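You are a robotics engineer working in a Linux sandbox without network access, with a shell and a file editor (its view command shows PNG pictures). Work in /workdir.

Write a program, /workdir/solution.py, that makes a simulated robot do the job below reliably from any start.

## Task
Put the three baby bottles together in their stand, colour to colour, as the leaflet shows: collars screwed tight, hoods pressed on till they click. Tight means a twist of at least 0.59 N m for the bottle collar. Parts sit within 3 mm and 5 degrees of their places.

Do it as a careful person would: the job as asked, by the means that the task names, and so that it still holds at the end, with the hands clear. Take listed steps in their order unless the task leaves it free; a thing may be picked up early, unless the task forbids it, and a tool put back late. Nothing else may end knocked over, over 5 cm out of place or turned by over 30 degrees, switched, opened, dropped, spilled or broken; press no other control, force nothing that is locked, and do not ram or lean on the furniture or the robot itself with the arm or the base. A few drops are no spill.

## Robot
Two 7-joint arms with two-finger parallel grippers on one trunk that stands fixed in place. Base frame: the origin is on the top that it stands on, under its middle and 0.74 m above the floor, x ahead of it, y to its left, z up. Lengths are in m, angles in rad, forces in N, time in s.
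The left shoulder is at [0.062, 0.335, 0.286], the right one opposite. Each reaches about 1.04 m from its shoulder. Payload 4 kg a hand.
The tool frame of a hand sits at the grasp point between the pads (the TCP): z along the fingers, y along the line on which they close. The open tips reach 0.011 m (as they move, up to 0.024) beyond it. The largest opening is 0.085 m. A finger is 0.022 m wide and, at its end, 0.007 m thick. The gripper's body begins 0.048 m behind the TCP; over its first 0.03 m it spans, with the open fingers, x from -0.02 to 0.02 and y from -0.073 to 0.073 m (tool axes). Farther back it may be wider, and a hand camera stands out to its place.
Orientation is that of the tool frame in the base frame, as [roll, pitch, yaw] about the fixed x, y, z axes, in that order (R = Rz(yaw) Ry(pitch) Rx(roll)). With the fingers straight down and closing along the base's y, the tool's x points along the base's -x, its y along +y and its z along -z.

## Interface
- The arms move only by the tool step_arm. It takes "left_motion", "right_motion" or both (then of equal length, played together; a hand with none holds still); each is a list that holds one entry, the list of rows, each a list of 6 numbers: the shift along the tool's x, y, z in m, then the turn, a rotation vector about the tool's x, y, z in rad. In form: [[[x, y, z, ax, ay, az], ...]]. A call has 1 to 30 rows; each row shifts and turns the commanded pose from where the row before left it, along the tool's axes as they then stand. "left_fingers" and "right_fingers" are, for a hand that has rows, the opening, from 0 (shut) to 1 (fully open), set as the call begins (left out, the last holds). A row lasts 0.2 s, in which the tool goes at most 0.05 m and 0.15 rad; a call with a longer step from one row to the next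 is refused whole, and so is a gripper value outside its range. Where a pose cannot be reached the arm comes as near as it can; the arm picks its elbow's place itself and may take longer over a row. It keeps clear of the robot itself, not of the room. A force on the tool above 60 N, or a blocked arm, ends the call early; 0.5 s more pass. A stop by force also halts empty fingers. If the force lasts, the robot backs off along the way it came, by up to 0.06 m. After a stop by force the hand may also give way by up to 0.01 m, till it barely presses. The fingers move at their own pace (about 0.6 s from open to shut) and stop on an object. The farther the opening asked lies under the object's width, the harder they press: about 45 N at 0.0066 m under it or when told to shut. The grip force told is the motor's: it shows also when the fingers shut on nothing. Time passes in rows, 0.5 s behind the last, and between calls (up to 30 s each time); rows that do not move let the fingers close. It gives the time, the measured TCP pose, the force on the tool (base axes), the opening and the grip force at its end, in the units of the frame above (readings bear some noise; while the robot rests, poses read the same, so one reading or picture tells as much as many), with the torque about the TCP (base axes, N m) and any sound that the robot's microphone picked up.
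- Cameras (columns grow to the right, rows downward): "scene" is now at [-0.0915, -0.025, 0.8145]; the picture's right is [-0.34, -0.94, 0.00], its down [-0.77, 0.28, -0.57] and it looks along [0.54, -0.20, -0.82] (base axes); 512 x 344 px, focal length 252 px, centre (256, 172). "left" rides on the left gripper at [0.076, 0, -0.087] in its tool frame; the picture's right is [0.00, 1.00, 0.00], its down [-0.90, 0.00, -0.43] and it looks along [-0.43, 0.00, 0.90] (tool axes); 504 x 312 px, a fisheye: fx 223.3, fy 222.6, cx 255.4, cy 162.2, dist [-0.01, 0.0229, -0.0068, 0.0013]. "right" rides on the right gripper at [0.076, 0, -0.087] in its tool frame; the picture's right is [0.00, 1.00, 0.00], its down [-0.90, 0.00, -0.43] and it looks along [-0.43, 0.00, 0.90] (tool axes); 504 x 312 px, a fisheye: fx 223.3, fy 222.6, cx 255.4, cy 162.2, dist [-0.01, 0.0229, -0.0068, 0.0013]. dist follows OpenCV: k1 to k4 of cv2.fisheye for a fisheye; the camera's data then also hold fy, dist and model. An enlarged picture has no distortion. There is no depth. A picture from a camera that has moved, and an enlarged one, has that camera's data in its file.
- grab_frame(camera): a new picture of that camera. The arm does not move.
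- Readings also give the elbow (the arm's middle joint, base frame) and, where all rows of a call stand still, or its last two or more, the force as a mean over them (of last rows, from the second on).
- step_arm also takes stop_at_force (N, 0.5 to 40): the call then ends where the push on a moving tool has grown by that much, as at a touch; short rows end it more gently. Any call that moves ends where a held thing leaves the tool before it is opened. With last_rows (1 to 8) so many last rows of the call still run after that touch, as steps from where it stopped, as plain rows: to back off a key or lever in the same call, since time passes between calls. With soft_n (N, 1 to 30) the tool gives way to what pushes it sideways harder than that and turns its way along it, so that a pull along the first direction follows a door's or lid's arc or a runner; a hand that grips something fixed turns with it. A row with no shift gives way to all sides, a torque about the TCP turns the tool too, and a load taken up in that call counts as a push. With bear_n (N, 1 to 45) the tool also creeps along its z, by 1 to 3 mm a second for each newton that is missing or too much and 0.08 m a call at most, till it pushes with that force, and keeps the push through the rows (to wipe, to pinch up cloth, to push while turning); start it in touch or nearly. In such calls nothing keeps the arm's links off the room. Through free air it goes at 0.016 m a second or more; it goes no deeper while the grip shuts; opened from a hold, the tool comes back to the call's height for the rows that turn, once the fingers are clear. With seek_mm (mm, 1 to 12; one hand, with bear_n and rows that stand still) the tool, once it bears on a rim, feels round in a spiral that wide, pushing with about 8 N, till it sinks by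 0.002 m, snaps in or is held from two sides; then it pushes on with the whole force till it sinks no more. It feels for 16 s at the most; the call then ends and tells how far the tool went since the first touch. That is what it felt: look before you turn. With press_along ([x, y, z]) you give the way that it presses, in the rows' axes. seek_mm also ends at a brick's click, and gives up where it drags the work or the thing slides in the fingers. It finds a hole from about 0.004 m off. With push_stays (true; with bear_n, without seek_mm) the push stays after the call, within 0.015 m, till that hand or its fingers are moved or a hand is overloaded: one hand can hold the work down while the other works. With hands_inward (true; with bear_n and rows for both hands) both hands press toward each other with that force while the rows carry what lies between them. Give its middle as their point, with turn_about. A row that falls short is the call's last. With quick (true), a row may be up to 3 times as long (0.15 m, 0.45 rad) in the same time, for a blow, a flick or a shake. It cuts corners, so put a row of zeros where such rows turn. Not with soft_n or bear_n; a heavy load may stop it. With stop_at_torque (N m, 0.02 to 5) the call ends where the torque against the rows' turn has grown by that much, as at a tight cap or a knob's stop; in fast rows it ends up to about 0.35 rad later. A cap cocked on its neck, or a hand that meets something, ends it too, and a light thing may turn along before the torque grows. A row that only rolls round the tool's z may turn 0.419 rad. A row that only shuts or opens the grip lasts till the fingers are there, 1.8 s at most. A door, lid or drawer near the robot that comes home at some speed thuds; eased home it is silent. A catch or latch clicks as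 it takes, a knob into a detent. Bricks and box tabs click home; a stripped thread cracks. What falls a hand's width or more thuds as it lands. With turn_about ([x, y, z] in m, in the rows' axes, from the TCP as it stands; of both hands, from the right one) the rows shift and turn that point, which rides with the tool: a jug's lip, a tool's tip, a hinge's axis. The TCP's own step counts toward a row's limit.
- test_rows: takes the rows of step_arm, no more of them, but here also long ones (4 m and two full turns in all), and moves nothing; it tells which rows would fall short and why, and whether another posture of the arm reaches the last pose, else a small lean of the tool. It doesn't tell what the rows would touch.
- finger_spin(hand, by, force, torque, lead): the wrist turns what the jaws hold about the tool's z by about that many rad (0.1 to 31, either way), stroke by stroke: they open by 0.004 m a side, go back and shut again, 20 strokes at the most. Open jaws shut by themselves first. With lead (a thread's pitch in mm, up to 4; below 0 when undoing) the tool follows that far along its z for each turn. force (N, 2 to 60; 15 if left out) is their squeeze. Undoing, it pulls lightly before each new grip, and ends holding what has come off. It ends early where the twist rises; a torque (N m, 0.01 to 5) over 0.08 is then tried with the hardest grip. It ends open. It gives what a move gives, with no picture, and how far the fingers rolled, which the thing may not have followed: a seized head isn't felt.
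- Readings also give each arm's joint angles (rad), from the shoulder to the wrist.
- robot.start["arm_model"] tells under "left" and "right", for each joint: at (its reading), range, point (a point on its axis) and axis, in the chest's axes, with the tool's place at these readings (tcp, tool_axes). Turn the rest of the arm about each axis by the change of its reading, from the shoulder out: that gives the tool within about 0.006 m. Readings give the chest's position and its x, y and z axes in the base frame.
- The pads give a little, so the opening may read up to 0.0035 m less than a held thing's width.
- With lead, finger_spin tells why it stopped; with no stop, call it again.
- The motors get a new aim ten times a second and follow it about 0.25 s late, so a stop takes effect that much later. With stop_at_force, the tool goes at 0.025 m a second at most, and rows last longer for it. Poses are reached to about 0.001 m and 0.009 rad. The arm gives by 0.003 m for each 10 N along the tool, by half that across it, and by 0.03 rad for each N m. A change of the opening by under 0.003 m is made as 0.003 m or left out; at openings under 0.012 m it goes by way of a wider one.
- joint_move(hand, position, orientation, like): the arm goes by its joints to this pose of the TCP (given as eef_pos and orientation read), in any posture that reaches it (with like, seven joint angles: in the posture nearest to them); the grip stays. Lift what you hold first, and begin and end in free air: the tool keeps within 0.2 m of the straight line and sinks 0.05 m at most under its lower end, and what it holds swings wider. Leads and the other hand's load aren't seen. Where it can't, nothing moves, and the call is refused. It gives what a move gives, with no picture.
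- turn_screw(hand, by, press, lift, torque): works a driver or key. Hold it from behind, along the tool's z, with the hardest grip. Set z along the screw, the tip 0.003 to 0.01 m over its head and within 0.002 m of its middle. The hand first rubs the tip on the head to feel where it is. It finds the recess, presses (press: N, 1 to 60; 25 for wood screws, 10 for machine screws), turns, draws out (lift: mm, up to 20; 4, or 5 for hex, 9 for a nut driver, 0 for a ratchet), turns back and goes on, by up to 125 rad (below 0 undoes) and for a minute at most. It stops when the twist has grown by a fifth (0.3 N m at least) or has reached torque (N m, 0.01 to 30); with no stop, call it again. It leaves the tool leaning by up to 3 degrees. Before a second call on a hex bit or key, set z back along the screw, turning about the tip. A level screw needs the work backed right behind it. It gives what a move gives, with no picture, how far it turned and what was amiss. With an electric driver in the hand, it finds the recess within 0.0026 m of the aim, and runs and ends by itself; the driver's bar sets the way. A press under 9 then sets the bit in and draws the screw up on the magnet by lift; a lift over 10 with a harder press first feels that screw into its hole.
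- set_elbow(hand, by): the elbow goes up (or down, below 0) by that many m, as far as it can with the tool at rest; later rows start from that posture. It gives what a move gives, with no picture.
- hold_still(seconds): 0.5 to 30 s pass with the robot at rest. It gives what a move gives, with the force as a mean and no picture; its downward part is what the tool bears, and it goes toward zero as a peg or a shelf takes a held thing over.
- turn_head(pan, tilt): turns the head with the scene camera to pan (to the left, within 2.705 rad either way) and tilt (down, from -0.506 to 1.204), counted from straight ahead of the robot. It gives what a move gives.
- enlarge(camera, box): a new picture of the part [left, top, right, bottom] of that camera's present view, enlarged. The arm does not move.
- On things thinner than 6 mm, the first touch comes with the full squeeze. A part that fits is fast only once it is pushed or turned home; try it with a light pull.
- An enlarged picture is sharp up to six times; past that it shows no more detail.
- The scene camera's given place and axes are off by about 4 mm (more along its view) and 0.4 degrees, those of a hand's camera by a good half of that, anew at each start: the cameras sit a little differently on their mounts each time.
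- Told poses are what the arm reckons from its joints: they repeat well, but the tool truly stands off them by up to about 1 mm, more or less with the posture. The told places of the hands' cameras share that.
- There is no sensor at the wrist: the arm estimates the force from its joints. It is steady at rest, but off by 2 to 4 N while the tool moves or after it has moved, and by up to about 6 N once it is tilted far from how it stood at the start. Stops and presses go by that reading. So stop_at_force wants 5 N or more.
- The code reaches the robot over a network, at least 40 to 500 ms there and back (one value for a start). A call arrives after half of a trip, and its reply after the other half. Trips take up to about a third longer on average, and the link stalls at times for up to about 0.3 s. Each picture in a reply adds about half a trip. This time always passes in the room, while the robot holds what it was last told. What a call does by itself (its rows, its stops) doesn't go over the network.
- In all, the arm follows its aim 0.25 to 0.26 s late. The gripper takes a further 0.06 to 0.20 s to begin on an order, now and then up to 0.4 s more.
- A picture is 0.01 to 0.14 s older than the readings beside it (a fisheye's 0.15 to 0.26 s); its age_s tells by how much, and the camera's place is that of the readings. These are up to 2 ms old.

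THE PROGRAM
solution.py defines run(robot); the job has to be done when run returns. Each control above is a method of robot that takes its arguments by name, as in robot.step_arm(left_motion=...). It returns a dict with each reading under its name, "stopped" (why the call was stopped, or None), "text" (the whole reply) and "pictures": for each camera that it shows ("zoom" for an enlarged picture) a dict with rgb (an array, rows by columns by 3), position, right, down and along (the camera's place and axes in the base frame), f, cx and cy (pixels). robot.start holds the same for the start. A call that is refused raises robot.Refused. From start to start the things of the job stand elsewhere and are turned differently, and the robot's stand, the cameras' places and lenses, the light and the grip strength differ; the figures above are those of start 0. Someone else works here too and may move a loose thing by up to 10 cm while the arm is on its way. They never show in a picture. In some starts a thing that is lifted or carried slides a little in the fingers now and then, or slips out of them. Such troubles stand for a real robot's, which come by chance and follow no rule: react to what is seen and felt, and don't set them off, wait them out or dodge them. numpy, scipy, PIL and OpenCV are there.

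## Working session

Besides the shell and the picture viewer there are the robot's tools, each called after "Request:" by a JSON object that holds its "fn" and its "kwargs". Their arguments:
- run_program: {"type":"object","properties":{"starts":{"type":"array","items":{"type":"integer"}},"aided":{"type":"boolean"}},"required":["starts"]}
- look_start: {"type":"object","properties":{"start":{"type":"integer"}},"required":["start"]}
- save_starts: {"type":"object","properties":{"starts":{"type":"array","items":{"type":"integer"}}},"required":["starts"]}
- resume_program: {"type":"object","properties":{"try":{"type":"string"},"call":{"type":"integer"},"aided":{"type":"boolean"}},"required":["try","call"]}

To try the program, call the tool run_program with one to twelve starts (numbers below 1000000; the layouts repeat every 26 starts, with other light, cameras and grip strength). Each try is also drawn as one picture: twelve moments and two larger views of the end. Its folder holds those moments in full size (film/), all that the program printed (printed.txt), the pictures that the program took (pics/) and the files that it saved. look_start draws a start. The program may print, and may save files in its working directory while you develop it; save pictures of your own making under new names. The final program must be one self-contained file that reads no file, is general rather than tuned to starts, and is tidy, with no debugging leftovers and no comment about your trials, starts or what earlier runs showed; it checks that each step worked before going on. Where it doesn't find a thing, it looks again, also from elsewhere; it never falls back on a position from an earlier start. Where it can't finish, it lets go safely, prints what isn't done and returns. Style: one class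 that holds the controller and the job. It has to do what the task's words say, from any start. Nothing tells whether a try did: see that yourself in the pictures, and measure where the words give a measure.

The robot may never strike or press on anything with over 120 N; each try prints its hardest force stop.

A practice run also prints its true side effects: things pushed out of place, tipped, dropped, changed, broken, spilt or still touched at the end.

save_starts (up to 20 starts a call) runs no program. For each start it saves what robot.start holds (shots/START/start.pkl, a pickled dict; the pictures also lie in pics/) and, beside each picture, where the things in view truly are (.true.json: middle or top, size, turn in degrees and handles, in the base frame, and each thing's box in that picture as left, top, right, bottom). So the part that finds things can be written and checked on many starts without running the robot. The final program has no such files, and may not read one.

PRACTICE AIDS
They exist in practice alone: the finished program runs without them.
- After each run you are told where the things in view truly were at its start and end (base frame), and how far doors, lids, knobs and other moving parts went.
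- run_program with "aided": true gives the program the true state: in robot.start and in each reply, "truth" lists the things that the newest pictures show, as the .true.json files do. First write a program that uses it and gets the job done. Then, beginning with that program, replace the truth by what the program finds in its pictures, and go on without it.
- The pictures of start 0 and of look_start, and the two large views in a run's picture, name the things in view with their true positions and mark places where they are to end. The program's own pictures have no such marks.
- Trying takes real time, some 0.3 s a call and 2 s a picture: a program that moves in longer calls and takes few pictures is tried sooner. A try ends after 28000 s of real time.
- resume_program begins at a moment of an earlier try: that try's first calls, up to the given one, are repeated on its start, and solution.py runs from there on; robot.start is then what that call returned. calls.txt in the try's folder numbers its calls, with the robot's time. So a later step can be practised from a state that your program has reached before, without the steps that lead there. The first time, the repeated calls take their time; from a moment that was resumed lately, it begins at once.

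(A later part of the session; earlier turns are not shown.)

```bash
cd /workdir && ls && wc -l job.py && sed -n 1,420p job.py
```

```text
__pycache__
dev
job.py
pics
runs
shots
solution.py
start0
tools_map.py
tools_sheet.py
1550 job.py
"""Puts three baby bottles together in their stand: bottles, teats, collars, hoods."""
from collections import namedtuple
from itertools import combinations_with_replacement, product
from types import SimpleNamespace as Thing

import cv2
import numpy as np
from scipy.spatial import ConvexHull
from scipy.spatial.transform import Rotation

UP = np.array([0., 0., 1.])
HANDS = ('left', 'right')
COLOURS = ('pink', 'blue', 'green')
KINDS = ('bottle', 'teat', 'collar', 'hood')

# Colours as (magenta against green, warm against cold), counted from grey. The light mostly changes the warmth.
GREY = np.array([.04, -.11])
TINTS = {'pink': (.30, .25), 'blue': (-.08, -.62), 'green': (-.44, .02), 'amber': (-.12, .56)}

# Round things as (radius, height) outlines. The dome is what shows of a teat above its collar; the crown is a hood's top.
OUTLINES = {
    'bottle': [(.023, 0), (.025, .003), (.025, .082), (.017, .095), (.017, .109)],
    'teat': [(.0125, 0), (.0125, .006), (.017, .006), (.017, .008), (.0125, .008), (.012, .016), (.009, .023),
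             (.005, .027), (.0055, .034), (.003, .041)],
    'collar': [(.0235, 0), (.0235, .011), (.0208, .011), (.0208, .0165)],
    'hood': [(.023, 0), (.023, .040), (.020, .044)],
    'ring': [(.0336, 0), (.0336, 0)],
    'crown': [(.02, 0), (.02, 0)]}
OUTLINES['dome'] = [(.0122, .011)] + OUTLINES['teat'][5:]
BORES = {'collar': [(.0131, .0165), (.0183, 0)], 'ring': [(.0273, 0), (.05, 0)]}
BAND = (.036, .075)
# The circles that show as sharp edges to a camera on the side of a part's top, and on the side of its foot.
NECK = [(.017, .109), (.0155, .109), (.0255, .076)]
EDGES = {'bottle': (NECK, NECK), 'teat': ([(.017, .008)], [(.017, .006)]),
         'collar': ([(.0235, .011), (.0208, .0165), (.0131, .0165)], [(.0235, 0), (.0183, 0)]),
         'hood': ([(.0227, .0414), (.0239, 0)], [(.0233, 0), (.0214, 0), (.0205, .0425)])}
CLEAR = {'bottle': .5, 'hood': .3}  # parts that let light through are fitted by edges at least this sharp
LYING = {'bottle': np.pi / 2, 'teat': 1.97, 'collar': np.pi / 2, 'hood': np.pi / 2}  # the lean of a part on its side
# How far off a part may be let go and still settle: on its foot, and on its side.
SETTLING = {'bottle': (.27, .5), 'teat': (.5, .5), 'collar': (.8, .1), 'hood': (.5, .5)}
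COLUMNS = {'bottle': [(.025, .088), (.018, .109)], 'teat': [(.017, .008), (.0125, .024), (.006, .041)],
           'collar': [(.0235, .017)], 'hood': [(.023, .044)]}
SEATS = {'ring': .034, 'bottle': .006, 'teat': .109, 'collar': .103, 'hood': .114}
RESTS = {**SEATS, 'collar': .109, 'hood': .119}  # before they are screwed down or pressed home
STAND = (.25, .08, .034)
PITCH = .081
THREAD = .0035 / (2 * np.pi)
SHEET = (.42, .134, .265)  # the leaflet's width, how far it leans back, and its height
CIRCLE = np.array([[np.cos(a), np.sin(a)] for a in np.linspace(0, 2 * np.pi, 40, endpoint=False)])

# How parts are held: the fingertips' height over the foot, the width there, the openings around it and on it, and how far
# from its foot a fallen part is pinched. In tight places also: the hand's turn from a lying part's axis, the pads' shift
# off its middle, how far the hand may brush other things, and how far the width may be off.
Grip = namedtuple('Grip', 'tips width around shut fallen turn shift brush slack', defaults=(0., 0., .002, .005))
GRIPS = {'bottle': Grip(.050, .050, .068, .040, .056), 'teat': Grip(.0115, .024, .042, .014, .009),
         'collar': Grip(.0017, .047, .062, .030, .008), 'hood': Grip(.016, .044, .062, .040, .022),
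         'crown': Grip(0., 0., 0., 0., 0.)}
UPPER_ARM, FOREARM, HAND = .4208, .3143, .310
READY = [0, 0, 1.35, 0, 1.75, 0]
PARKED = [0, 0, .35, 0, 1.9, 0]
TILTS = np.radians([-30, -20, -10, 0, 8, 16, 24, 32, 40])
WIDE_TILTS = np.radians(np.arange(-45, 61, 5))
ROLLS = np.linspace(-2.8, 2.8, 41)
CRAMPED = 15  # the cost of a pose that has no margin in reach or clearance
CERTAIN = 2.  # the score of a part that was seen from close by
STILL = [0.] * 6


# ---------------------------------------------------------------- geometry

def unit(v):
    return v / (np.linalg.norm(v, axis=-1, keepdims=True) + 1e-12)


def wrap(angle):
    return (angle + np.pi) % (2 * np.pi) - np.pi


def level(angle):
    return np.stack([np.cos(angle), np.sin(angle), 0 * angle], -1)


def turned(vector):
    return Rotation.from_rotvec(vector).as_matrix()


def frames(yaw, tilt):
    """Tool axes, as columns, with the camera's side toward yaw and the fingers tilted that way from straight down."""
    yaw, tilt = np.broadcast_arrays(yaw, tilt)
    c, s = np.cos(tilt)[..., None], np.sin(tilt)[..., None]
    return np.stack([level(yaw) * c + UP * s, level(yaw - np.pi / 2), level(yaw) * s - UP * c], -1)


def tip_reach(opening):
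    return .011 + .0545 * (np.sqrt(1 - ((opening / 2 - .0048) / .0572) ** 2) - .752)


def grip_point(part, yaw, tilt):
    """Where the TCP is when the pads' ends hold a part."""
    grip, corner = part.grip, .006 * np.cos(tilt) + .011 * abs(np.sin(tilt))
    pinch = part.foot + part.axis * (grip.tips + .006 if upright(part) else grip.fallen)
    lift = corner - .006 if upright(part) else np.maximum(rims(part)[..., 2].min() + corner + .002 - pinch[2], 0)
    pads = pinch + UP * np.asarray(lift)[..., None] + grip.shift * level(yaw)
    return pads - frames(yaw, tilt)[..., 2] * (tip_reach(grip.width) - .006)


def narrow_grips(part):
    """The holds that need least room: around the body, a lying part's also by its ends, a teat's also by its nipple."""
    usual, lying, length = GRIPS[part.kind], abs(part.axis[2]) < .9, height(part.kind)
    grips = [usual._replace(width=.034) if lying and part.kind == 'teat' else usual]
    if lying and part.kind != 'bottle':
        grips.append(usual._replace(width=length + .002, fallen=length / 2, turn=np.pi / 2))
    grips = [grip._replace(shift=shift) for grip in grips for shift in (0, .007, -.007)]
    if part.kind == 'teat':
        grips.append(usual._replace(tips=.025, width=.012, fallen=.034))
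    return [grip._replace(around=grip.width + .008, shut=max(grip.width - .014, 0), brush=.007, slack=.008)
            for grip in grips]


def screw_point(foot, yaw, tilt):
    """Where the TCP is when the pads cover the whole rim of a collar on its bottle."""
    return grip_point(solid('collar', None, foot - UP * (.0047 + .011 * abs(np.sin(tilt)))), yaw, tilt)


def hand_balls(opening):
    """The hand as balls (x, y, z, radius) in the tool frame."""
    a, tip, knuckle = opening / 2, tip_reach(opening), .029 + .31 * opening
    half = [(x, a + .0035, tip - z, .004) for x in (-.007, .007) for z in (.004, .016)]
    half += [(0, a + .006, tip - .024, .01), (0, a + .017, tip - .046, .013), (0, knuckle, -.05, .018),
             (0, knuckle, -.075, .018), (.06, .033, -.155, .024)]
    middle = [(0, 0, -.072, .024), (0, 0, -.115, .044), (0, 0, -.16, .046), (.083, 0, -.097, .027), (.06, 0, -.155, .024),
              (-.045, 0, -.11, .03), (0, 0, -.21, .05), (0, 0, -.26, .05), (0, 0, -HAND, .055)]
    return np.array(half + [(x, -y, z, r) for x, y, z, r in half] + middle)


def finger_blocks(opening):
    """The corners of blocks, in the tool frame, that cover the fingers and the palm."""
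    a, tip = opening / 2, tip_reach(opening)
    blocks = [np.array(list(product((-.022, .022), (-.075, .075), (-.046, -.08))))]
    for side in (-1, 1):
        blocks.append(np.array(list(product((-.0122, .0122), (side * (a - .001), side * (a + .016)),
                                            (tip + .0012, tip - .04)))))
        blocks.append(np.array([(x, side * y, z) for x in (-.021, .021) for y, z in
                                ((a + .002, tip - .035), (a + .034, tip - .035), (.075, -.06), (.005, -.06))]))
    return blocks


def to_segment(points, a, b):
    share = np.clip(((points - a) * (b - a)).sum(-1) / ((b - a) ** 2).sum(-1), 0, 1)
    return np.linalg.norm(points - a - share[..., None] * (b - a), axis=-1)


def outside(*gaps):
    """The distance to a solid, from the distances to its faces."""
    gaps = np.array(np.broadcast_arrays(*gaps))
    return np.linalg.norm(np.maximum(gaps, 0), axis=0) + np.minimum(gaps.max(0), 0)


def solid(kind, colour, foot, axis=UP, grip=None):
    return Thing(kind=kind, colour='amber' if kind in ('teat', 'dome') else colour, foot=np.array(foot, float), axis=axis,
                 grip=grip or GRIPS.get(kind))


def height(kind):
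    return OUTLINES[kind][-1][1]


def upright(thing):
    return thing.axis[2] > .9


def heading_of(thing):
    return np.arctan2(thing.axis[1], thing.axis[0])


def middle_of(thing):
    return thing.foot + thing.axis * height(thing.kind) / 2


def apart(one, other):
    """How far two things' middles are from each other, seen from above."""
    return np.linalg.norm((middle_of(one) - middle_of(other))[:2])


def columns(thing):
    """Upright cylinders (x, y, radius, top) that cover a part."""
    if upright(thing):
        return [(*thing.foot[:2], r, thing.foot[2] + z) for r, z in COLUMNS[thing.kind]]
    radius, top = COLUMNS[thing.kind][0][0], rims(thing)[..., 2].max()
    return [(*(thing.foot + thing.axis * share * height(thing.kind))[:2], radius, top) for share in (.15, .5, .85)]


def resting(kind, colour, spot, lean=0., heading=0.):
    """A part with its middle over a spot that it rests on, its top leaning toward a heading."""
    axis = UP * np.cos(lean) + level(heading) * np.sin(lean)
    rise = max(r * np.sin(lean) - z * axis[2] for r, z in OUTLINES[kind])
    return solid(kind, colour, spot - axis * [1, 1, 0] * height(kind) / 2 + rise * UP, axis)


def circles(outline, foot, axis):
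    a = unit(np.cross(axis, [1., 0, 0] if abs(axis[0]) < .9 else [0, 1., 0]))
    r, h = np.array(outline, float).T
    return foot + h[:, None, None] * axis + r[:, None, None] * (CIRCLE @ np.array([a, np.cross(axis, a)]))


def rims(thing):
    return circles(OUTLINES[thing.kind], thing.foot, thing.axis)


def grid(*spans):
    return np.stack(np.meshgrid(*spans), -1).reshape(-1, len(spans))


def sheet_points(poses, across, upward):
    """Points of leaflets whose lower edges have their middles at (x, y, yaw); 0 to 1 spans the sheet."""
    x, y, yaw = (poses[..., i, None] for i in range(3))
    u, v = (across - .5) * SHEET[0], upward * SHEET[1]
    return np.stack([x + u * np.cos(yaw) - v * np.sin(yaw), y + u * np.sin(yaw) + v * np.cos(yaw),
                     upward * SHEET[2] + 0 * x], -1)


# ---------------------------------------------------------------- pictures

def bend(view, angle):
    return angle * (1 + sum(k * angle ** (2 * i + 2) for i, k in enumerate(view['dist'])))


def project(view, points):
    v = (points - view['position']) @ np.array([view['right'], view['down'], view['along']]).T
    if view.get('model') == 'fisheye':
        r = np.hypot(v[..., 0], v[..., 1]) + 1e-9
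        scale = bend(view, np.minimum(np.arctan2(r, v[..., 2]), 1.6)) / r
    else:
        scale = 1 / np.maximum(v[..., 2], .01)
    return v[..., :2] * scale[..., None] * [view['f'], view.get('fy', view['f'])] + [view['cx'], view['cy']]


def on_level(view, pixel, z):
    """The point at height z that a pixel shows."""
    xy = (np.asarray(pixel) - [view['cx'], view['cy']]) / [view['f'], view.get('fy', view['f'])]
    if view.get('model') == 'fisheye':
        angles = np.linspace(0, 1.5, 200)
        xy = unit(xy) * np.tan(np.interp(np.linalg.norm(xy), bend(view, angles), angles))
    ray = xy[0] * view['right'] + xy[1] * view['down'] + view['along']
    return view['position'] + ray * (z - view['position'][2]) / min(ray[2], -1e-3)


def sample(view, image, points):
    """An image's values at these points, and which of them are in the picture."""
    u, v = np.moveaxis(np.round(project(view, points)).astype(int), -1, 0)
    inside = (u >= 0) & (v >= 0) & (u < image.shape[1]) & (v < image.shape[0])
    return image[np.clip(v, 0, image.shape[0] - 1), np.clip(u, 0, image.shape[1] - 1)] * inside, inside


def tint(view, colour):
    """How strongly, from 0 to 1, each pixel shows this colour."""
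    if 'chroma' not in view:
        rgb = cv2.GaussianBlur(view['rgb'].astype(np.float32), (0, 0), .6)
        r, g, b = np.moveaxis(np.log(rgb + 8), -1, 0)
        chroma = np.stack([(r + b - 2 * g) / 6 ** .5, (r - b) / 2 ** .5], -1) - GREY
        greyish = chroma[(abs(chroma - [0, -.06]) < [.08, .24]).all(-1) & (rgb.max(-1) > 30)]
        view['chroma'] = chroma - np.median(np.vstack([greyish, np.zeros((2000, 2))]), axis=0)
        view['light'] = rgb.max(-1)
    if colour not in view:
        stretch = [1, .35 if colour in ('pink', 'green') else 1]
        a, b = np.multiply(TINTS[colour], stretch)
        along, across = np.moveaxis(view['chroma'] * stretch @ np.array([[a, -b], [b, a]]) / (a * a + b * b), -1, 0)
        along = along - 1.5 * np.maximum(abs(across) - .25 * along, 0)
        cast = np.clip(np.percentile(np.append(along[along < .45], 0), 80), 0, .25)
        share = np.clip((along - cast - .13) / .45, 0, 1).astype(np.float32)
        beside = cv2.dilate(view['light'] * share, np.ones((5, 5)))
        view[colour] = share * np.clip(3 * view['light'] / (beside + 1) - 1, 0, 1)
    return view[colour]


def paint(canvas, pixels, value):
    hull = cv2.convexHull(np.round(np.clip(pixels.reshape(-1, 2), -1e4, 1e4) * 64).astype(np.int32))
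    cv2.fillConvexPoly(canvas, hull, value, cv2.LINE_AA, 6)


def silhouette(canvas, to_canvas, eye, things, colour):
    """Draws where these things, the farthest first, show the colour."""
    for thing in sorted(things, key=lambda t: t.kind == 'dome'):
        def fill(outline, value):
            edges = to_canvas(circles(outline, thing.foot, thing.axis))
            for i in range(max(len(edges) - 1, 1)):
                paint(canvas, edges[i:i + 2], value)
        outline, value = OUTLINES[thing.kind], 255 * (thing.colour == colour)
        if thing.kind == 'bottle':
            low, high = [(.025, z) for z in BAND]
            viewer = (eye - thing.foot) @ thing.axis
            fill([(.025, STAND[2] - SEATS['bottle']), low], 0)
            fill([low, high], value)
            if not BAND[0] < viewer < BAND[1]:
                fill([high] + outline[2:] if viewer > BAND[1] else outline[:2] + [low], 0)
        else:
            fill(outline, value)
            if thing.kind in BORES:
                bores = to_canvas(circles(BORES[thing.kind], thing.foot, thing.axis))
                area, gap = cv2.intersectConvexConvex(*np.float32(bores))
                if area > 0:
                    paint(canvas, gap, 0)
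    return canvas.astype(np.float32) / 255


def match(view, colour, model, start, hidden=(), size=128, blurs=(5., 2.5, 1.2)):
    """Fits the things that model(x) lists to a picture; x holds lengths. Hidden blocks count for nothing.

    The score is the overlap between the drawn and the seen colour, from 0 to 1."""
    x = np.array(start, float)
    corners = np.concatenate([project(view, rims(t)).reshape(-1, 2) for t in model(x) if t.colour == colour])
    span = np.ptp(corners, axis=0).max()
    scale = size / (1.5 * span + 4)
    shift = size / 2 - scale * (corners.min(0) + corners.max(0)) / 2
    warp = np.c_[np.eye(2) * scale, shift + scale / 2]
    source = tint(view, colour)
    seen = cv2.warpAffine(cv2.GaussianBlur(source, (0, 0), .4 / scale) if scale < .7 else source, warp, (size, size))
    free = cv2.warpAffine(np.full(source.shape, 255, np.uint8), warp, (size, size))

    def to_canvas(points):
        return project(view, points) * scale + shift

    def draw(x):
        return silhouette(np.zeros((size, size), np.uint8), to_canvas, view['position'], model(x), colour)

    def smooth(image, blur):
        return cv2.GaussianBlur(image * free, (0, 0), blur)

    for block in hidden:
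        paint(free, to_canvas(block), 0)
    free = (free > 250).astype(np.float32)
    step = .05 / size
    for blur in blurs:
        soft = np.hypot(blur, .7 * scale)
        reach = cv2.getStructuringElement(cv2.MORPH_ELLIPSE, (int(size * .08 + 1.5 * soft) * 2 + 1,) * 2)
        near = cv2.dilate(draw(x), reach) > .5
        target = smooth(seen, blur)[near]
        for _ in range(5):
            slopes = [smooth(draw(x + d) - draw(x - d), soft)[near] / 2 for d in step * np.eye(len(x))]
            system = np.column_stack(slopes + [smooth(draw(x), soft)[near]])
            normal = system.T @ system + 1e-3 * np.eye(len(x) + 1)
            *move, gain = np.linalg.solve(normal, system.T @ target)
            move = np.clip(step * np.array(move) / max(gain, .15), -.008, .008)
            x += move
            if abs(move).max() < .1 * step:
                break
    whole = draw(x)
    _, blobs = cv2.connectedComponents((seen * free > .3).astype(np.uint8))
    near |= np.isin(blobs, blobs[(whole > .5) & (blobs > 0)])
    drawn = smooth(whole, soft)[near] * np.clip(gain, .35 if model(x)[-1].kind == 'ring' else .85, 1)
    target = smooth(seen, blur)[near]
    return Thing(x=x, things=model(x), score=np.minimum(drawn, target).sum() / (np.maximum(drawn, target).sum() + 1e-6),
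                 shown=(whole * free).sum() / (whole.sum() + 1e-6), pixels=span)


def trace(view, thing, ways, hidden):
    """Shifts a part a little, along two ways, onto the picture's edges; also gives how sharp these are, from 0 to 1."""
    blur = .00025 * view['f'] / np.linalg.norm(thing.foot - view['position'])
    planes = cv2.split(cv2.GaussianBlur(np.log(view['rgb'].astype(np.float32) + 20), (0, 0), blur))
    free = np.ones(planes[0].shape, np.uint8)
    for block in hidden:
        paint(free, project(view, block), 0)
    edges = EDGES[thing.kind][int((view['position'] - middle_of(thing)) @ thing.axis < 0)]
    sides = np.array([circles([(r + d, z) for r, z in edges], thing.foot, thing.axis).reshape(-1, 3)
                      for d in (-.0004, .0004)])
    shift = np.zeros(3)
    for step in (.0004, .0001):
        shifts = shift + step * grid(range(-12, 13), range(-12, 13)) @ ways
        points = sides[:, None] + shifts[:, None]
        contrast = np.linalg.norm([np.subtract(*sample(view, plane, points)[0]) for plane in planes], axis=0)
        shown = sample(view, free, points)[0].all(0)
        sharpness = (np.tanh(contrast / .2) * shown).sum(1) / (shown.sum(1) + 5)
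        shift = shifts[sharpness.argmax()]
    return solid(thing.kind, thing.colour, thing.foot + shift, thing.axis), sharpness.max()


def tipped_fits(view, kind, colour, spot, hidden, size):
    """Fits of a part that is upside down at a spot, and of one that lies there, headed one way and the other."""
    def lying(x):
        return [resting(kind, colour, [*x[:2], spot[2]], LYING[kind], x[2] / .02)]

    rough = max((match(view, colour, lying, [*spot[:2], .02 * a], hidden, 40, (2., 1.2)) for a in np.arange(8) * np.pi / 4),
                key=lambda f: f.score)
    fits = [match(view, colour, lying, rough.x + [0, 0, .02 * a], hidden, size, (2.5, 1.2)) for a in (0, np.pi)]
    if kind in ('collar', 'hood'):
        fits.append(match(view, colour, lambda x: [resting(kind, colour, [*x, spot[2]], np.pi)], spot[:2], hidden, size))
    return fits


def sightings(view, wanted, fallen=(), hidden=()):
    """The stand's rings and the wanted parts that a picture shows, each with a score. Fallen ones may lie any way up."""
    middles = {'bottle': .052, 'teat': .012, 'collar': .012, 'hood': .024, 'ring': SEATS['ring']}
    found = []
    for colour in TINTS:
        kinds = [kind for kind in KINDS if (kind, colour) in wanted] + ['ring'] * (colour in COLOURS)
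        _, _, boxes, centres = cv2.connectedComponentsWithStats((tint(view, colour) > .3).astype(np.uint8))
        for box, centre in zip(boxes[1:], centres[1:]):
            spot = on_level(view, centre, .03)
            width = max(box[2:4]) / np.ptp(project(view, circles([(.005, 0)], spot, UP))[0], axis=0).max() * .01
            if not kinds or box[4] < 12 or not .02 < width < .13 or np.hypot(*spot[:2]) > 1.3:
                continue
            fits = []
            for kind in kinds:
                start = on_level(view, centre, middles[kind])[:2]
                if kind == 'bottle':
                    start += .012 * unit(start - view['position'][:2])
                z = SEATS['ring'] * (kind == 'ring')
                fits.append(match(view, colour, lambda x: [solid(kind, colour, [*x, z])], start, hidden, 48, (1.2,)))
                if (kind, colour) in fallen and fits[-1].shown > .4:
                    for fit in tipped_fits(view, kind, colour, on_level(view, centre, .018) * [1, 1, 0], hidden, 48):
                        fit.score -= .05
                        fits.append(fit)
            fit = max(fits, key=lambda f: f.score * (f.shown > .6))
            if fit.score > .5 and fit.shown > .6:
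                thing = fit.things[0]
                thing.score, thing.eye = fit.score - .3 * (1 - fit.shown) - 1.5 / fit.pixels, view['position']
                found.append(thing)
    return found
```

```bash
cd /workdir && sed -n 420,820p job.py
```

```text
def find_leaflet(view, near):
    """The pose and score of the printed sheet of the leaflet's size that stands out best around a place."""
    grey = cv2.GaussianBlur(np.log(view['rgb'].min(-1).astype(np.float32) + 15), (0, 0), .7)
    paper = cv2.morphologyEx(grey, cv2.MORPH_CLOSE, np.ones((3, 3)))
    strokes = cv2.dilate(cv2.morphologyEx(grey, cv2.MORPH_BLACKHAT, np.ones((7, 7))), np.ones((5, 5)))
    ink = cv2.blur(np.clip((strokes - .08) / .15, 0, 1), (5, 5))
    line = np.linspace(.05, .95, 10)
    face = [g.ravel() for g in np.meshgrid(line, line[::2] + .05)]

    def border(poses, gap):
        a, b = gap / SHEET[0], gap / np.hypot(*SHEET[1:])
        return sheet_points(poses, np.r_[line, line, 0 * line - a, 0 * line + 1 + a],
                            np.r_[0 * line - b, 0 * line + 1 + b, line, line])

    def score(poses, gap):
        (inner, a), (outer, b) = sample(view, paper, border(poses, -gap)), sample(view, paper, border(poses, gap))
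        edge = (np.clip(inner - outer, -.1, .3) / .3 * a * b).mean(1)
        printed = sample(view, ink, sheet_points(poses, *face))[0].mean(1)
        return edge + printed - .5 * sample(view, ink, border(poses, .04))[0].mean(1)

    poses = grid(np.arange(-.66, .67, .03), np.arange(-.66, .67, .03), np.arange(-np.pi, np.pi, .15))
    poses = poses[poses[:, 1] * np.cos(poses[:, 2]) > poses[:, 0] * np.sin(poses[:, 2])] + [*near[:2], 0]
    for gap, keep, step in ((.02, 30, .012), (.012, 8, .005), (.006, 3, .002)):
        poses = poses[np.argsort(-score(poses, gap))[:keep]]
        poses = (poses[:, None] + grid(*[np.arange(-2, 3)] * 3) * [step, step, 4 * step]).reshape(-1, 3)
    scores = score(poses, .005)
    return poses[scores.argmax()], scores.max()


# ---------------------------------------------------------------- the robot at work

class BottleAssembler:
    def __init__(self, robot):
        self.robot = robot
        self.troubles = (RuntimeError, ValueError, robot.Refused)
        self.now = dict(robot.start)
        self.chest = np.array(self.now['chest position'])
        self.models = self.now['arm_model']
        self.shoulders = {h: self.chest + self.models[h]['point'][1] for h in HANDS}
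        self.homes = {h: self.bearing(h, self.pose(h)[0]) for h in HANDS}
        self.lenses = {h: self.mounted(h, self.now['pictures'][h]) for h in HANDS}
        self.first_pan = self.now['head pan, tilt'][0]
        self.mount_errors = {}
        self.hand = None          # the arm that is out; the other is parked
        self.held = None          # the part in that hand, in the tool frame
        self.unparked = list(HANDS)
        self.seen = []            # sightings of loose parts and rings
        self.phantoms = []        # sightings that a close look did not bear out
        self.fallen = set()       # (kind, colour) of the parts that may not stand upright
        self.places = []          # spots on the table where parts have stood
        self.holes = {}           # colour: the middle of its ring
        self.centres = {}         # colour: the foot of the topmost thing at its hole, as last seen
        self.fitted = {c: [] for c in COLOURS}
        self.unsure = set()       # the colours whose topmost part is still to be checked
        self.turned = dict.fromkeys(COLOURS, 0.)  # how far each collar has been screwed
        self.fast = set()         # (kind, colour) of the collars that are tight and the hoods that have clicked
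        self.setbacks = 0         # since the last step that worked
        self.dice = np.random.default_rng(0)
        self.sounds = ''
        self.leaflet = None
        self.open_air = [self.pose(h)[0][:2] + .1 * CIRCLE for h in HANDS]
        self.open_air += [self.shoulders[h][:2] + .1 * CIRCLE for h in HANDS]

    # ------------------------------------------------------------ readings

    def call(self, name, **arguments):
        reply = getattr(self.robot, name)(**arguments)
        self.now.update(reply)
        self.sounds += str(reply.get('heard') or '')
        return reply

    def pose(self, hand=None):
        hand = hand or self.hand
        return np.array(self.now[hand + '_eef_pos']), Rotation.from_euler('xyz', self.now[hand + '_orientation']).as_matrix()

    def stance(self):
        """The working hand's TCP, yaw and tilt."""
        point, axes = self.pose()
        return point, np.arctan2(axes[0, 1], -axes[1, 1]), np.arctan2(axes[2, 0], -axes[2, 2])

    def opening(self):
        return self.now[self.hand + '_gripper_width']

    def gripping(self):
        return self.now[self.hand + '_finger_force'] > 4 and self.opening() > .005

    def force(self):
        return np.array(self.now[self.hand + '_wrist_force'])

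    def bearing(self, hand, point):
        offset = point - self.shoulders[hand]
        return np.arctan2(offset[..., 1], offset[..., 0])

    def mounted(self, hand, view):
        """A hand camera's data in the tool frame."""
        point, axes = self.pose(hand)
        return {**view, 'position': (view['position'] - point) @ axes,
                **{k: view[k] @ axes for k in ('right', 'down', 'along')}}

    # ------------------------------------------------------------ what stands where

    def stack(self, colour):
        """The parts fitted in one hole, from the bottom up."""
        feet = {**RESTS, 'collar': max(RESTS['collar'] - THREAD * self.turned[colour], SEATS['collar'])}
        return [solid(kind, colour, [*self.holes[colour][:2], (SEATS if (kind, colour) in self.fast else feet)[kind]])
                for kind in self.fitted[colour]]

    def pile(self, colour):
        """What can be seen at a hole, the topmost thing last."""
        things = [solid('ring', colour, self.holes[colour])] + self.stack(colour)
        if things[-1].kind == 'collar':
            things[-2] = solid('dome', colour, things[-2].foot)
        return things

    def seat(self, kind, colour):
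        return solid(kind, colour, [*self.holes[colour][:2], SEATS[kind]])

    def stand(self):
        """The stand's middle and its long axis."""
        rings = np.array(list(self.holes.values()))
        return rings.mean(0), unit(rings[-1] - rings[0])

    def from_stand(self, points):
        middle, line = self.stand()
        along, across = (points - middle) @ line, (points - middle) @ np.cross(line, UP)
        return outside(abs(along) - STAND[0] / 2, abs(across) - STAND[1] / 2, points[..., 2] - STAND[2])

    def wanted(self):
        """(kind, colour) of each part that is neither fitted nor held."""
        wanted = [(kind, 'amber' if kind == 'teat' else c) for c in COLOURS for kind in KINDS if kind not in self.fitted[c]]
        if self.held:
            wanted.remove((self.held.kind, self.held.colour))
        return wanted

    def trust(self, thing):
        """A sighting's score, lessened if it is far from the stand or has been looked for in vain."""
        remote = max(0, np.linalg.norm(thing.foot - self.stand()[0]) - .65) if self.holes else 0
        return thing.score - 2 * remote - .15 * sum(apart(thing, t) < .025 and thing.kind == t.kind for t in self.phantoms)

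    def loose(self):
        """The best sighting of each wanted part."""
        wanted, parts = self.wanted(), []
        likely = [t for t in self.seen if (t.kind, t.colour) in wanted and self.trust(t) > .48]
        for thing in sorted(likely, key=self.trust, reverse=True):
            if (thing.kind, thing.colour) in wanted and all(apart(thing, p) > .03 for p in parts):
                wanted.remove((thing.kind, thing.colour))
                parts.append(thing)
        return parts

    def trusted(self, least):
        """The loose parts that are trusted this much; it counts for a part if it was seen there from elsewhere too."""
        def borne_out(part):
            return any(t.kind == part.kind and apart(t, part) < .02 and np.linalg.norm(t.eye - part.eye) > .1
                       for t in self.seen)

        return [p for p in self.loose() if self.trust(p) + .1 * borne_out(p) > least]

    def forget(self, part):
        self.seen = [t for t in self.seen if apart(t, part) > .03]

    def remember(self, part):
        self.forget(part)
        part.score = CERTAIN
        self.seen.append(part)

    def find_stand(self):
        """Sets the holes from the best three rings that lie in a row."""
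        best = 0
        for rings in product(*([t for t in self.seen if t.kind == 'ring' and t.colour == c] for c in COLOURS)):
            feet = np.array([t.foot for t in rings])
            feet -= feet.mean(0)
            line = np.linalg.svd(feet)[2][0]
            places = np.argsort(np.argsort(feet @ line)) - 1
            score = sum(t.score for t in rings)
            if abs(feet - PITCH * places[:, None] * line).max() < .008 and score > best:
                best = score
                self.holes = {rings[i].colour: rings[i].foot for i in np.argsort(places)}

    def follow_stand(self, view):
        """Moves the holes if a picture shows their colours clearly better somewhere near than where they were."""
        marks = {'ring': (.0305, 0), 'bottle': (.023, .05), 'collar': (.02, .009), 'hood': (.016, .025)}
        middle, line = self.stand()
        moves = grid(np.arange(-.12, .121, .006), np.arange(-.12, .121, .006), np.arange(-.6, .61, .06))
        lines, scores, holes = level(np.arctan2(line[1], line[0]) + moves[:, 2]), 0, {}
        for colour, hole in self.holes.items():
            holes[colour] = middle + moves * [1, 1, 0] + lines * ((hole - middle) @ line)
            points = np.vstack([circles([marks[t.kind]], t.foot - hole, UP)[0, ::3]
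                                for t in self.pile(colour) if t.colour == colour])
            if self.fitted[colour]:
                points = points[points[:, :2] @ (view['position'] - hole)[:2] > 0]
            scores += sample(view, tint(view, colour), holes[colour][:, None] + points)[0].mean(1)
        if scores.max() > 1.3 * scores[(abs(moves) < [.013, .013, .07]).all(1)].max() + .1:
            self.holes, self.centres = {c: holes[c][scores.argmax()] for c in holes}, {}

    def free_spots(self, part):
        """Spots on the table that have room for a part and the hand."""
        spots = np.array([(a + b) / 2 for a, b in combinations_with_replacement(self.places, 2)])
        leaving = part if part.foot[2] < .06 else None
        room = np.min([self.distance(hand, spots + .01 * UP, leaving) for hand in HANDS], axis=0)
        chosen = []
        for i in np.argsort(.1 * np.linalg.norm(spots - self.stand()[0], axis=1) - np.minimum(room, .11)):
            if room[i] > .04 and all(np.linalg.norm(spots[i] - spot) > .06 for spot in chosen):
                chosen.append(spots[i])
        return chosen[:10]

    # ------------------------------------------------------------ reach and clearance

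    def leeway(self, hand, point, yaw, tilt, opening, skip=None, carrying=False):
        """For tool poses: how far they lie within the arm's reach, and how far hand and arm keep from all else."""
        axes, shoulder = frames(yaw, tilt), self.shoulders[hand]
        wrist = point - HAND * axes[..., 2]
        span = np.linalg.norm(wrist - shoulder, axis=-1)
        line = unit(wrist - shoulder)
        foot = np.clip((UPPER_ARM ** 2 - FOREARM ** 2 + span ** 2) / (2 * span), 0, UPPER_ARM)[..., None]
        elbow = shoulder + foot * line + np.sqrt(UPPER_ARM ** 2 - foot ** 2) * unit(UP - line * line[..., 2:])
        forearm = unit(wrist - elbow)
        outward = level(self.bearing(hand, wrist))
        straight = (forearm * axes[..., 2]).sum(-1)
        side = forearm - straight[..., None] * axes[..., 2]
        roll = wrap(yaw - self.bearing(hand, point))
        last = roll + wrap(np.arctan2(*[((side + .25 * outward) * axes[..., i]).sum(-1) for i in (1, 0)]) - roll)
        reach = np.min([UPPER_ARM + FOREARM - .008 - span, span - .255, .2 * (1.98 - np.arccos(np.clip(straight, -1, 1))),
                        .2 * (2.85 - abs(last)), .2 * ((side * outward).sum(-1) + .05),
                        np.linalg.norm((wrist - shoulder)[..., :2], axis=-1) - .12,
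                        .2 * (2.7 - abs(self.bearing(hand, point)))], axis=0)

        balls = hand_balls(opening)
        if carrying and self.held:
            radius = COLUMNS[self.held.kind][0][0]
            heights = (.6 * radius, max(height(self.held.kind) - radius, .6 * radius))
            balls = np.vstack([[(*(self.held.foot + z * self.held.axis), radius) for z in heights], balls])
        centres = point[..., None, :] + balls[:, :3] @ np.swapaxes(axes, -1, -2)
        own = np.minimum(to_segment(centres, shoulder * [1, 1, 0], shoulder) - .062,
                         to_segment(centres, shoulder, elbow[..., None, :]) - .058) - balls[:, 3]
        links = [wrist + (elbow - wrist) * s for s in (.25, .5, .75, 1)]
        links += [elbow + (shoulder - elbow) * s for s in (.25, .5)]
        centres = np.concatenate([centres, np.stack(links, -2)], -2)
        radii = np.r_[balls[:, 3], [.052] * len(links)]
        gaps = self.distance(hand, centres, skip) - radii
        above = centres[..., 2] - radii + np.where(radii < .015, .05, -.004)
        return reach, np.minimum(np.minimum(gaps, above).min(-1), own.min(-1))

    def distance(self, hand, points, skip=None):
        """The distance from points to the nearest thing, less a margin for how well its place is known."""
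        other = self.shoulders[HANDS[hand == 'left']]
        gaps = [to_segment(points, a, b) - r for a, b, r in (
            (other * [1, 1, 0], other + .75 * UP, .07),
            (np.array([.01, 0, .02]), np.array([-.07, 0, .06]), .055),
            (np.array([0, 0, .08]), np.array([-.16, 0, .85]), .038))]
        things = self.loose() + [t for c in self.holes for t in self.stack(c)]
        covers = [column for t in things if skip is None or apart(t, skip) > .025 for column in columns(t)]
        if covers:
            x, y, r, top = np.array(covers).T
            beside = np.hypot(points[..., :1] - x, points[..., 1:2] - y) - r
            gaps.append(outside(beside, points[..., 2:] - top).min(-1) - .002)
        if self.holes:
            gaps.append(self.from_stand(points) - .003)
        air = self.open_air + [spot[:2] + .13 * CIRCLE for spot in self.places + [t.foot for t in things]]
        air += [hole[:2] + .15 * CIRCLE for hole in self.holes.values()]
        if self.leaflet is not None:
            x, y, yaw = self.leaflet
            u, v, z = (points - [x, y, 0]) @ level(yaw), (points - [x, y, 0]) @ level(yaw + np.pi / 2), points[..., 2]
            face = (z * SHEET[1] - v * SHEET[2]) / np.hypot(*SHEET[1:])
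            gaps.append(outside(abs(u) - SHEET[0] / 2, np.max([face, v - .195, z - SHEET[2]], axis=0)) - .015)
            air.append(sheet_points(self.leaflet, np.array([0, 1.]), np.array([1.4, 1.4]))[:, :2])
        # Walls can only be outside the hull of places that are known to be free.
        walls = ConvexHull(np.concatenate(air)).equations
        gaps.append(.04 - (points[..., :2] @ walls[:, :2].T + walls[:, 2]).max(-1))
        return np.min(gaps, axis=0)

    def effort(self, hand, part, opening, rise, tilts=TILTS):
        """The yaws that suit a part, and for each tilt and yaw how awkward it is to hold and lift it.

        After setbacks the costs are shuffled a little, so that other ways get tried."""
        bearing = self.bearing(hand, middle_of(part))
        rolls, skews = ROLLS, 0
        if abs(part.axis[2]) < .9:
            sides, skews = grid([0, np.pi], [0, -.2, .2, -.4, .4]).T
            rolls = wrap(heading_of(part) + part.grip.turn - bearing + sides + skews)
        tilt, roll = np.meshgrid(tilts, rolls, indexing='ij')
        point = grip_point(part, bearing + roll, tilt)
        reach, gap = np.min([self.leeway(hand, point + z * UP, bearing + roll, tilt, opening, part)
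                             for z in (0, rise)], axis=0)
        cost = (3 * abs(tilt) - tilt * (tilt < 0) + .1 * roll ** 2 + 60 * skews ** 2
                + CRAMPED * (np.minimum(reach, gap) < 0) + 1000 * np.maximum(-gap, 0)
                + 3 * np.maximum(1 - gap / .025, 0) ** 2 + 1.5 * np.maximum(1 - reach / .025, 0) ** 2
                + .5 * np.clip(self.setbacks - 1, 0, 3) * self.dice.random(tilt.shape))
        return bearing + rolls, np.where((reach > -.006) & (gap > -part.grip.brush), cost, np.inf)

    def switch_cost(self, hand):
        return .6 * (hand != self.hand) + .6 * (hand not in self.mount_errors)

    def plan(self, part, seat):
        """The easiest arm, tilt and yaws that take a part from where it stands to a seat."""
        grip = GRIPS[part.kind]
        plans = []
        for hand in HANDS:
            takes, take = self.effort(hand, part, grip.around, .13 if part.kind == 'bottle' else .08)
            gives, give = self.effort(hand, seat, grip.width + .012, .13 if part.kind == 'bottle' else .07)
            plans += [Thing(cost=a.min() + b.min() + self.switch_cost(hand), hand=hand, tilt=tilt,
                            take=takes[a.argmin()], give=gives[b.argmin()]) for tilt, a, b in zip(TILTS, take, give)]
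        return min(plans, key=lambda p: p.cost)

    def plan_aside(self, part, seat):
        """The easiest way to stand a part on a free spot, or else to lay it there so that a second move can."""
        opening, turns = GRIPS[part.kind].around + .004, WIDE_TILTS - WIDE_TILTS[:, None]

        def turning(lean, goal):
            """For each tilt to take a part with and each to put it down with: the cost of missing the lean aimed at."""
            miss = abs(wrap(np.subtract.outer(turns, lean - goal))) / SETTLING[part.kind][bool(goal)]
            return np.where(miss < 1, 4 * miss, np.inf)

        stood = [resting(part.kind, part.colour, spot) for spot in self.free_spots(part)]
        onward = [self.plan(p, seat).cost for p in stood]
        plans = [Thing(cost=np.inf)]
        for hand in HANDS:
            takes, take = self.effort(hand, part, opening, .07, WIDE_TILTS)
            take[take > CRAMPED] = np.inf
            leans = np.arctan2(level(takes) @ part.axis, part.axis[2])
            for there, last in zip(stood, onward) if take.min() < np.inf else ():
                gives, give = self.effort(hand, there, opening, .08, WIDE_TILTS)
                for lean in [0] if upright(part) else [0, LYING[part.kind], -LYING[part.kind]]:
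                    second = 4 + (give + (turning(lean, 0) + give.min(1)).min(1)[:, None]).min(0) if lean else 0
                    costs = take[:, None] + turning(leans, lean) + (give + second).min(1)[:, None]
                    a, b, yaw = np.unravel_index(costs.argmin(), costs.shape)
                    plans.append(Thing(cost=costs.min() + last + self.switch_cost(hand), hand=hand, grip=part.grip,
                                       spare=.012, take=takes[yaw], tilt=WIDE_TILTS[a],
                                       place=(there.foot, gives[(give + second)[b].argmin()], WIDE_TILTS[b])))
        return min(plans, key=lambda p: p.cost)

    def plan_rescue(self, part):
        """The easiest way to lift a part out of a tight place with a narrow grip, and to put it on a free spot as it is."""
        plans, spots = [Thing(cost=np.inf)], self.free_spots(part)
        for hand in HANDS:
            places = [(spot, *self.effort(hand, resting(part.kind, part.colour, spot), .07, .08, WIDE_TILTS))
                      for spot in spots]
            for grip in narrow_grips(part):
                gripped = solid(part.kind, part.colour, part.foot, part.axis, grip)
                takes, take = self.effort(hand, gripped, grip.around, .12, WIDE_TILTS)
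                for rank, (spot, gives, give) in enumerate(places):
                    costs = take + give.min(1)[:, None] + .3 * rank + 1.5 * grip.turn + 300 * abs(grip.shift)
                    a, yaw = np.unravel_index(costs.argmin(), costs.shape)
                    plans.append(Thing(cost=costs.min() + self.switch_cost(hand), hand=hand, grip=grip, spare=0.,
                                       take=takes[yaw], tilt=WIDE_TILTS[a],
                                       place=(spot, gives[give[a].argmin()], WIDE_TILTS[a])))
        return min(plans, key=lambda p: p.cost)

    def plan_strokes(self, colour):
        """The easiest arm and tilt to screw a collar with, and the yaws between which it can turn."""
        plans = []
        for hand in HANDS:
            yaws, efforts = self.effort(hand, self.seat('collar', colour), .058, .05)
            for tilt, costs in zip(TILTS, efforts):
                for low, high in product(range(len(yaws)), repeat=2):
                    if 4 <= high - low <= 28:
                        cost = costs[low:high + 1].max() + 3 / (yaws[high] - yaws[low]) + self.switch_cost(hand)
                        plans.append((cost, hand, tilt, yaws[high], yaws[low]))
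        cost, hand, tilt, first, last = min(plans)
        return Thing(cost=cost, hand=hand, tilt=tilt, first=first, last=last)

    # ------------------------------------------------------------ moving

    def play(self, rows, opening=None, **options):
        """Plays rows with the working hand; tells why they ended early, if they did."""
        if opening is not None:
            options[self.hand + '_fingers'] = min(float(opening) / .085, 1.)
        for i in range(0, len(rows), 30):
            reply = self.call('step_arm', **{self.hand + '_motion': [np.array(rows[i:i + 30], float).tolist()]}, **options)
            if reply['stopped']:
                return reply['stopped']
        return None

    def rows_through(self, poses, step=.045):
        (point, axes), rows = self.pose(), []
        for goal, goal_axes in poses:
            shift, turn = goal - point, Rotation.from_matrix(axes.T @ goal_axes).as_rotvec()
            count = int(max(np.linalg.norm(shift) / step, np.linalg.norm(turn) / .145)) + 1
            for _ in range(count):
                rows.append([*(shift @ axes / count), *(turn / count)])
                axes = axes @ turned(turn / count)
            point = goal
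        return rows

    def glide(self, point, axes=None, opening=None, via=(), within=.003, step=.045, **options):
        """Moves through free air, then corrects until the TCP is that near the point."""
        axes = self.pose()[1] if axes is None else axes
        for _ in range(4):
            stopped = self.play(self.rows_through([*via, (point, axes)], step) + [STILL] * 2, opening, **options)
            if stopped:
                raise RuntimeError(f'a move was stopped: {stopped}')
            here, turn = self.pose()
            miss = np.linalg.norm(here - point) + .05 * Rotation.from_matrix(turn.T @ axes).magnitude()
            if miss < within or miss > .04:
                break
            via, opening = (), None
        if miss > max(2 * within, .004):
            raise RuntimeError(f'the arm fell {miss * 1000:.0f} mm short')

    def route(self, point, yaw, tilt, opening):
        """The poses on the way to a pose, along the shortest of a family of arcs around the shoulder that keeps clear."""
```

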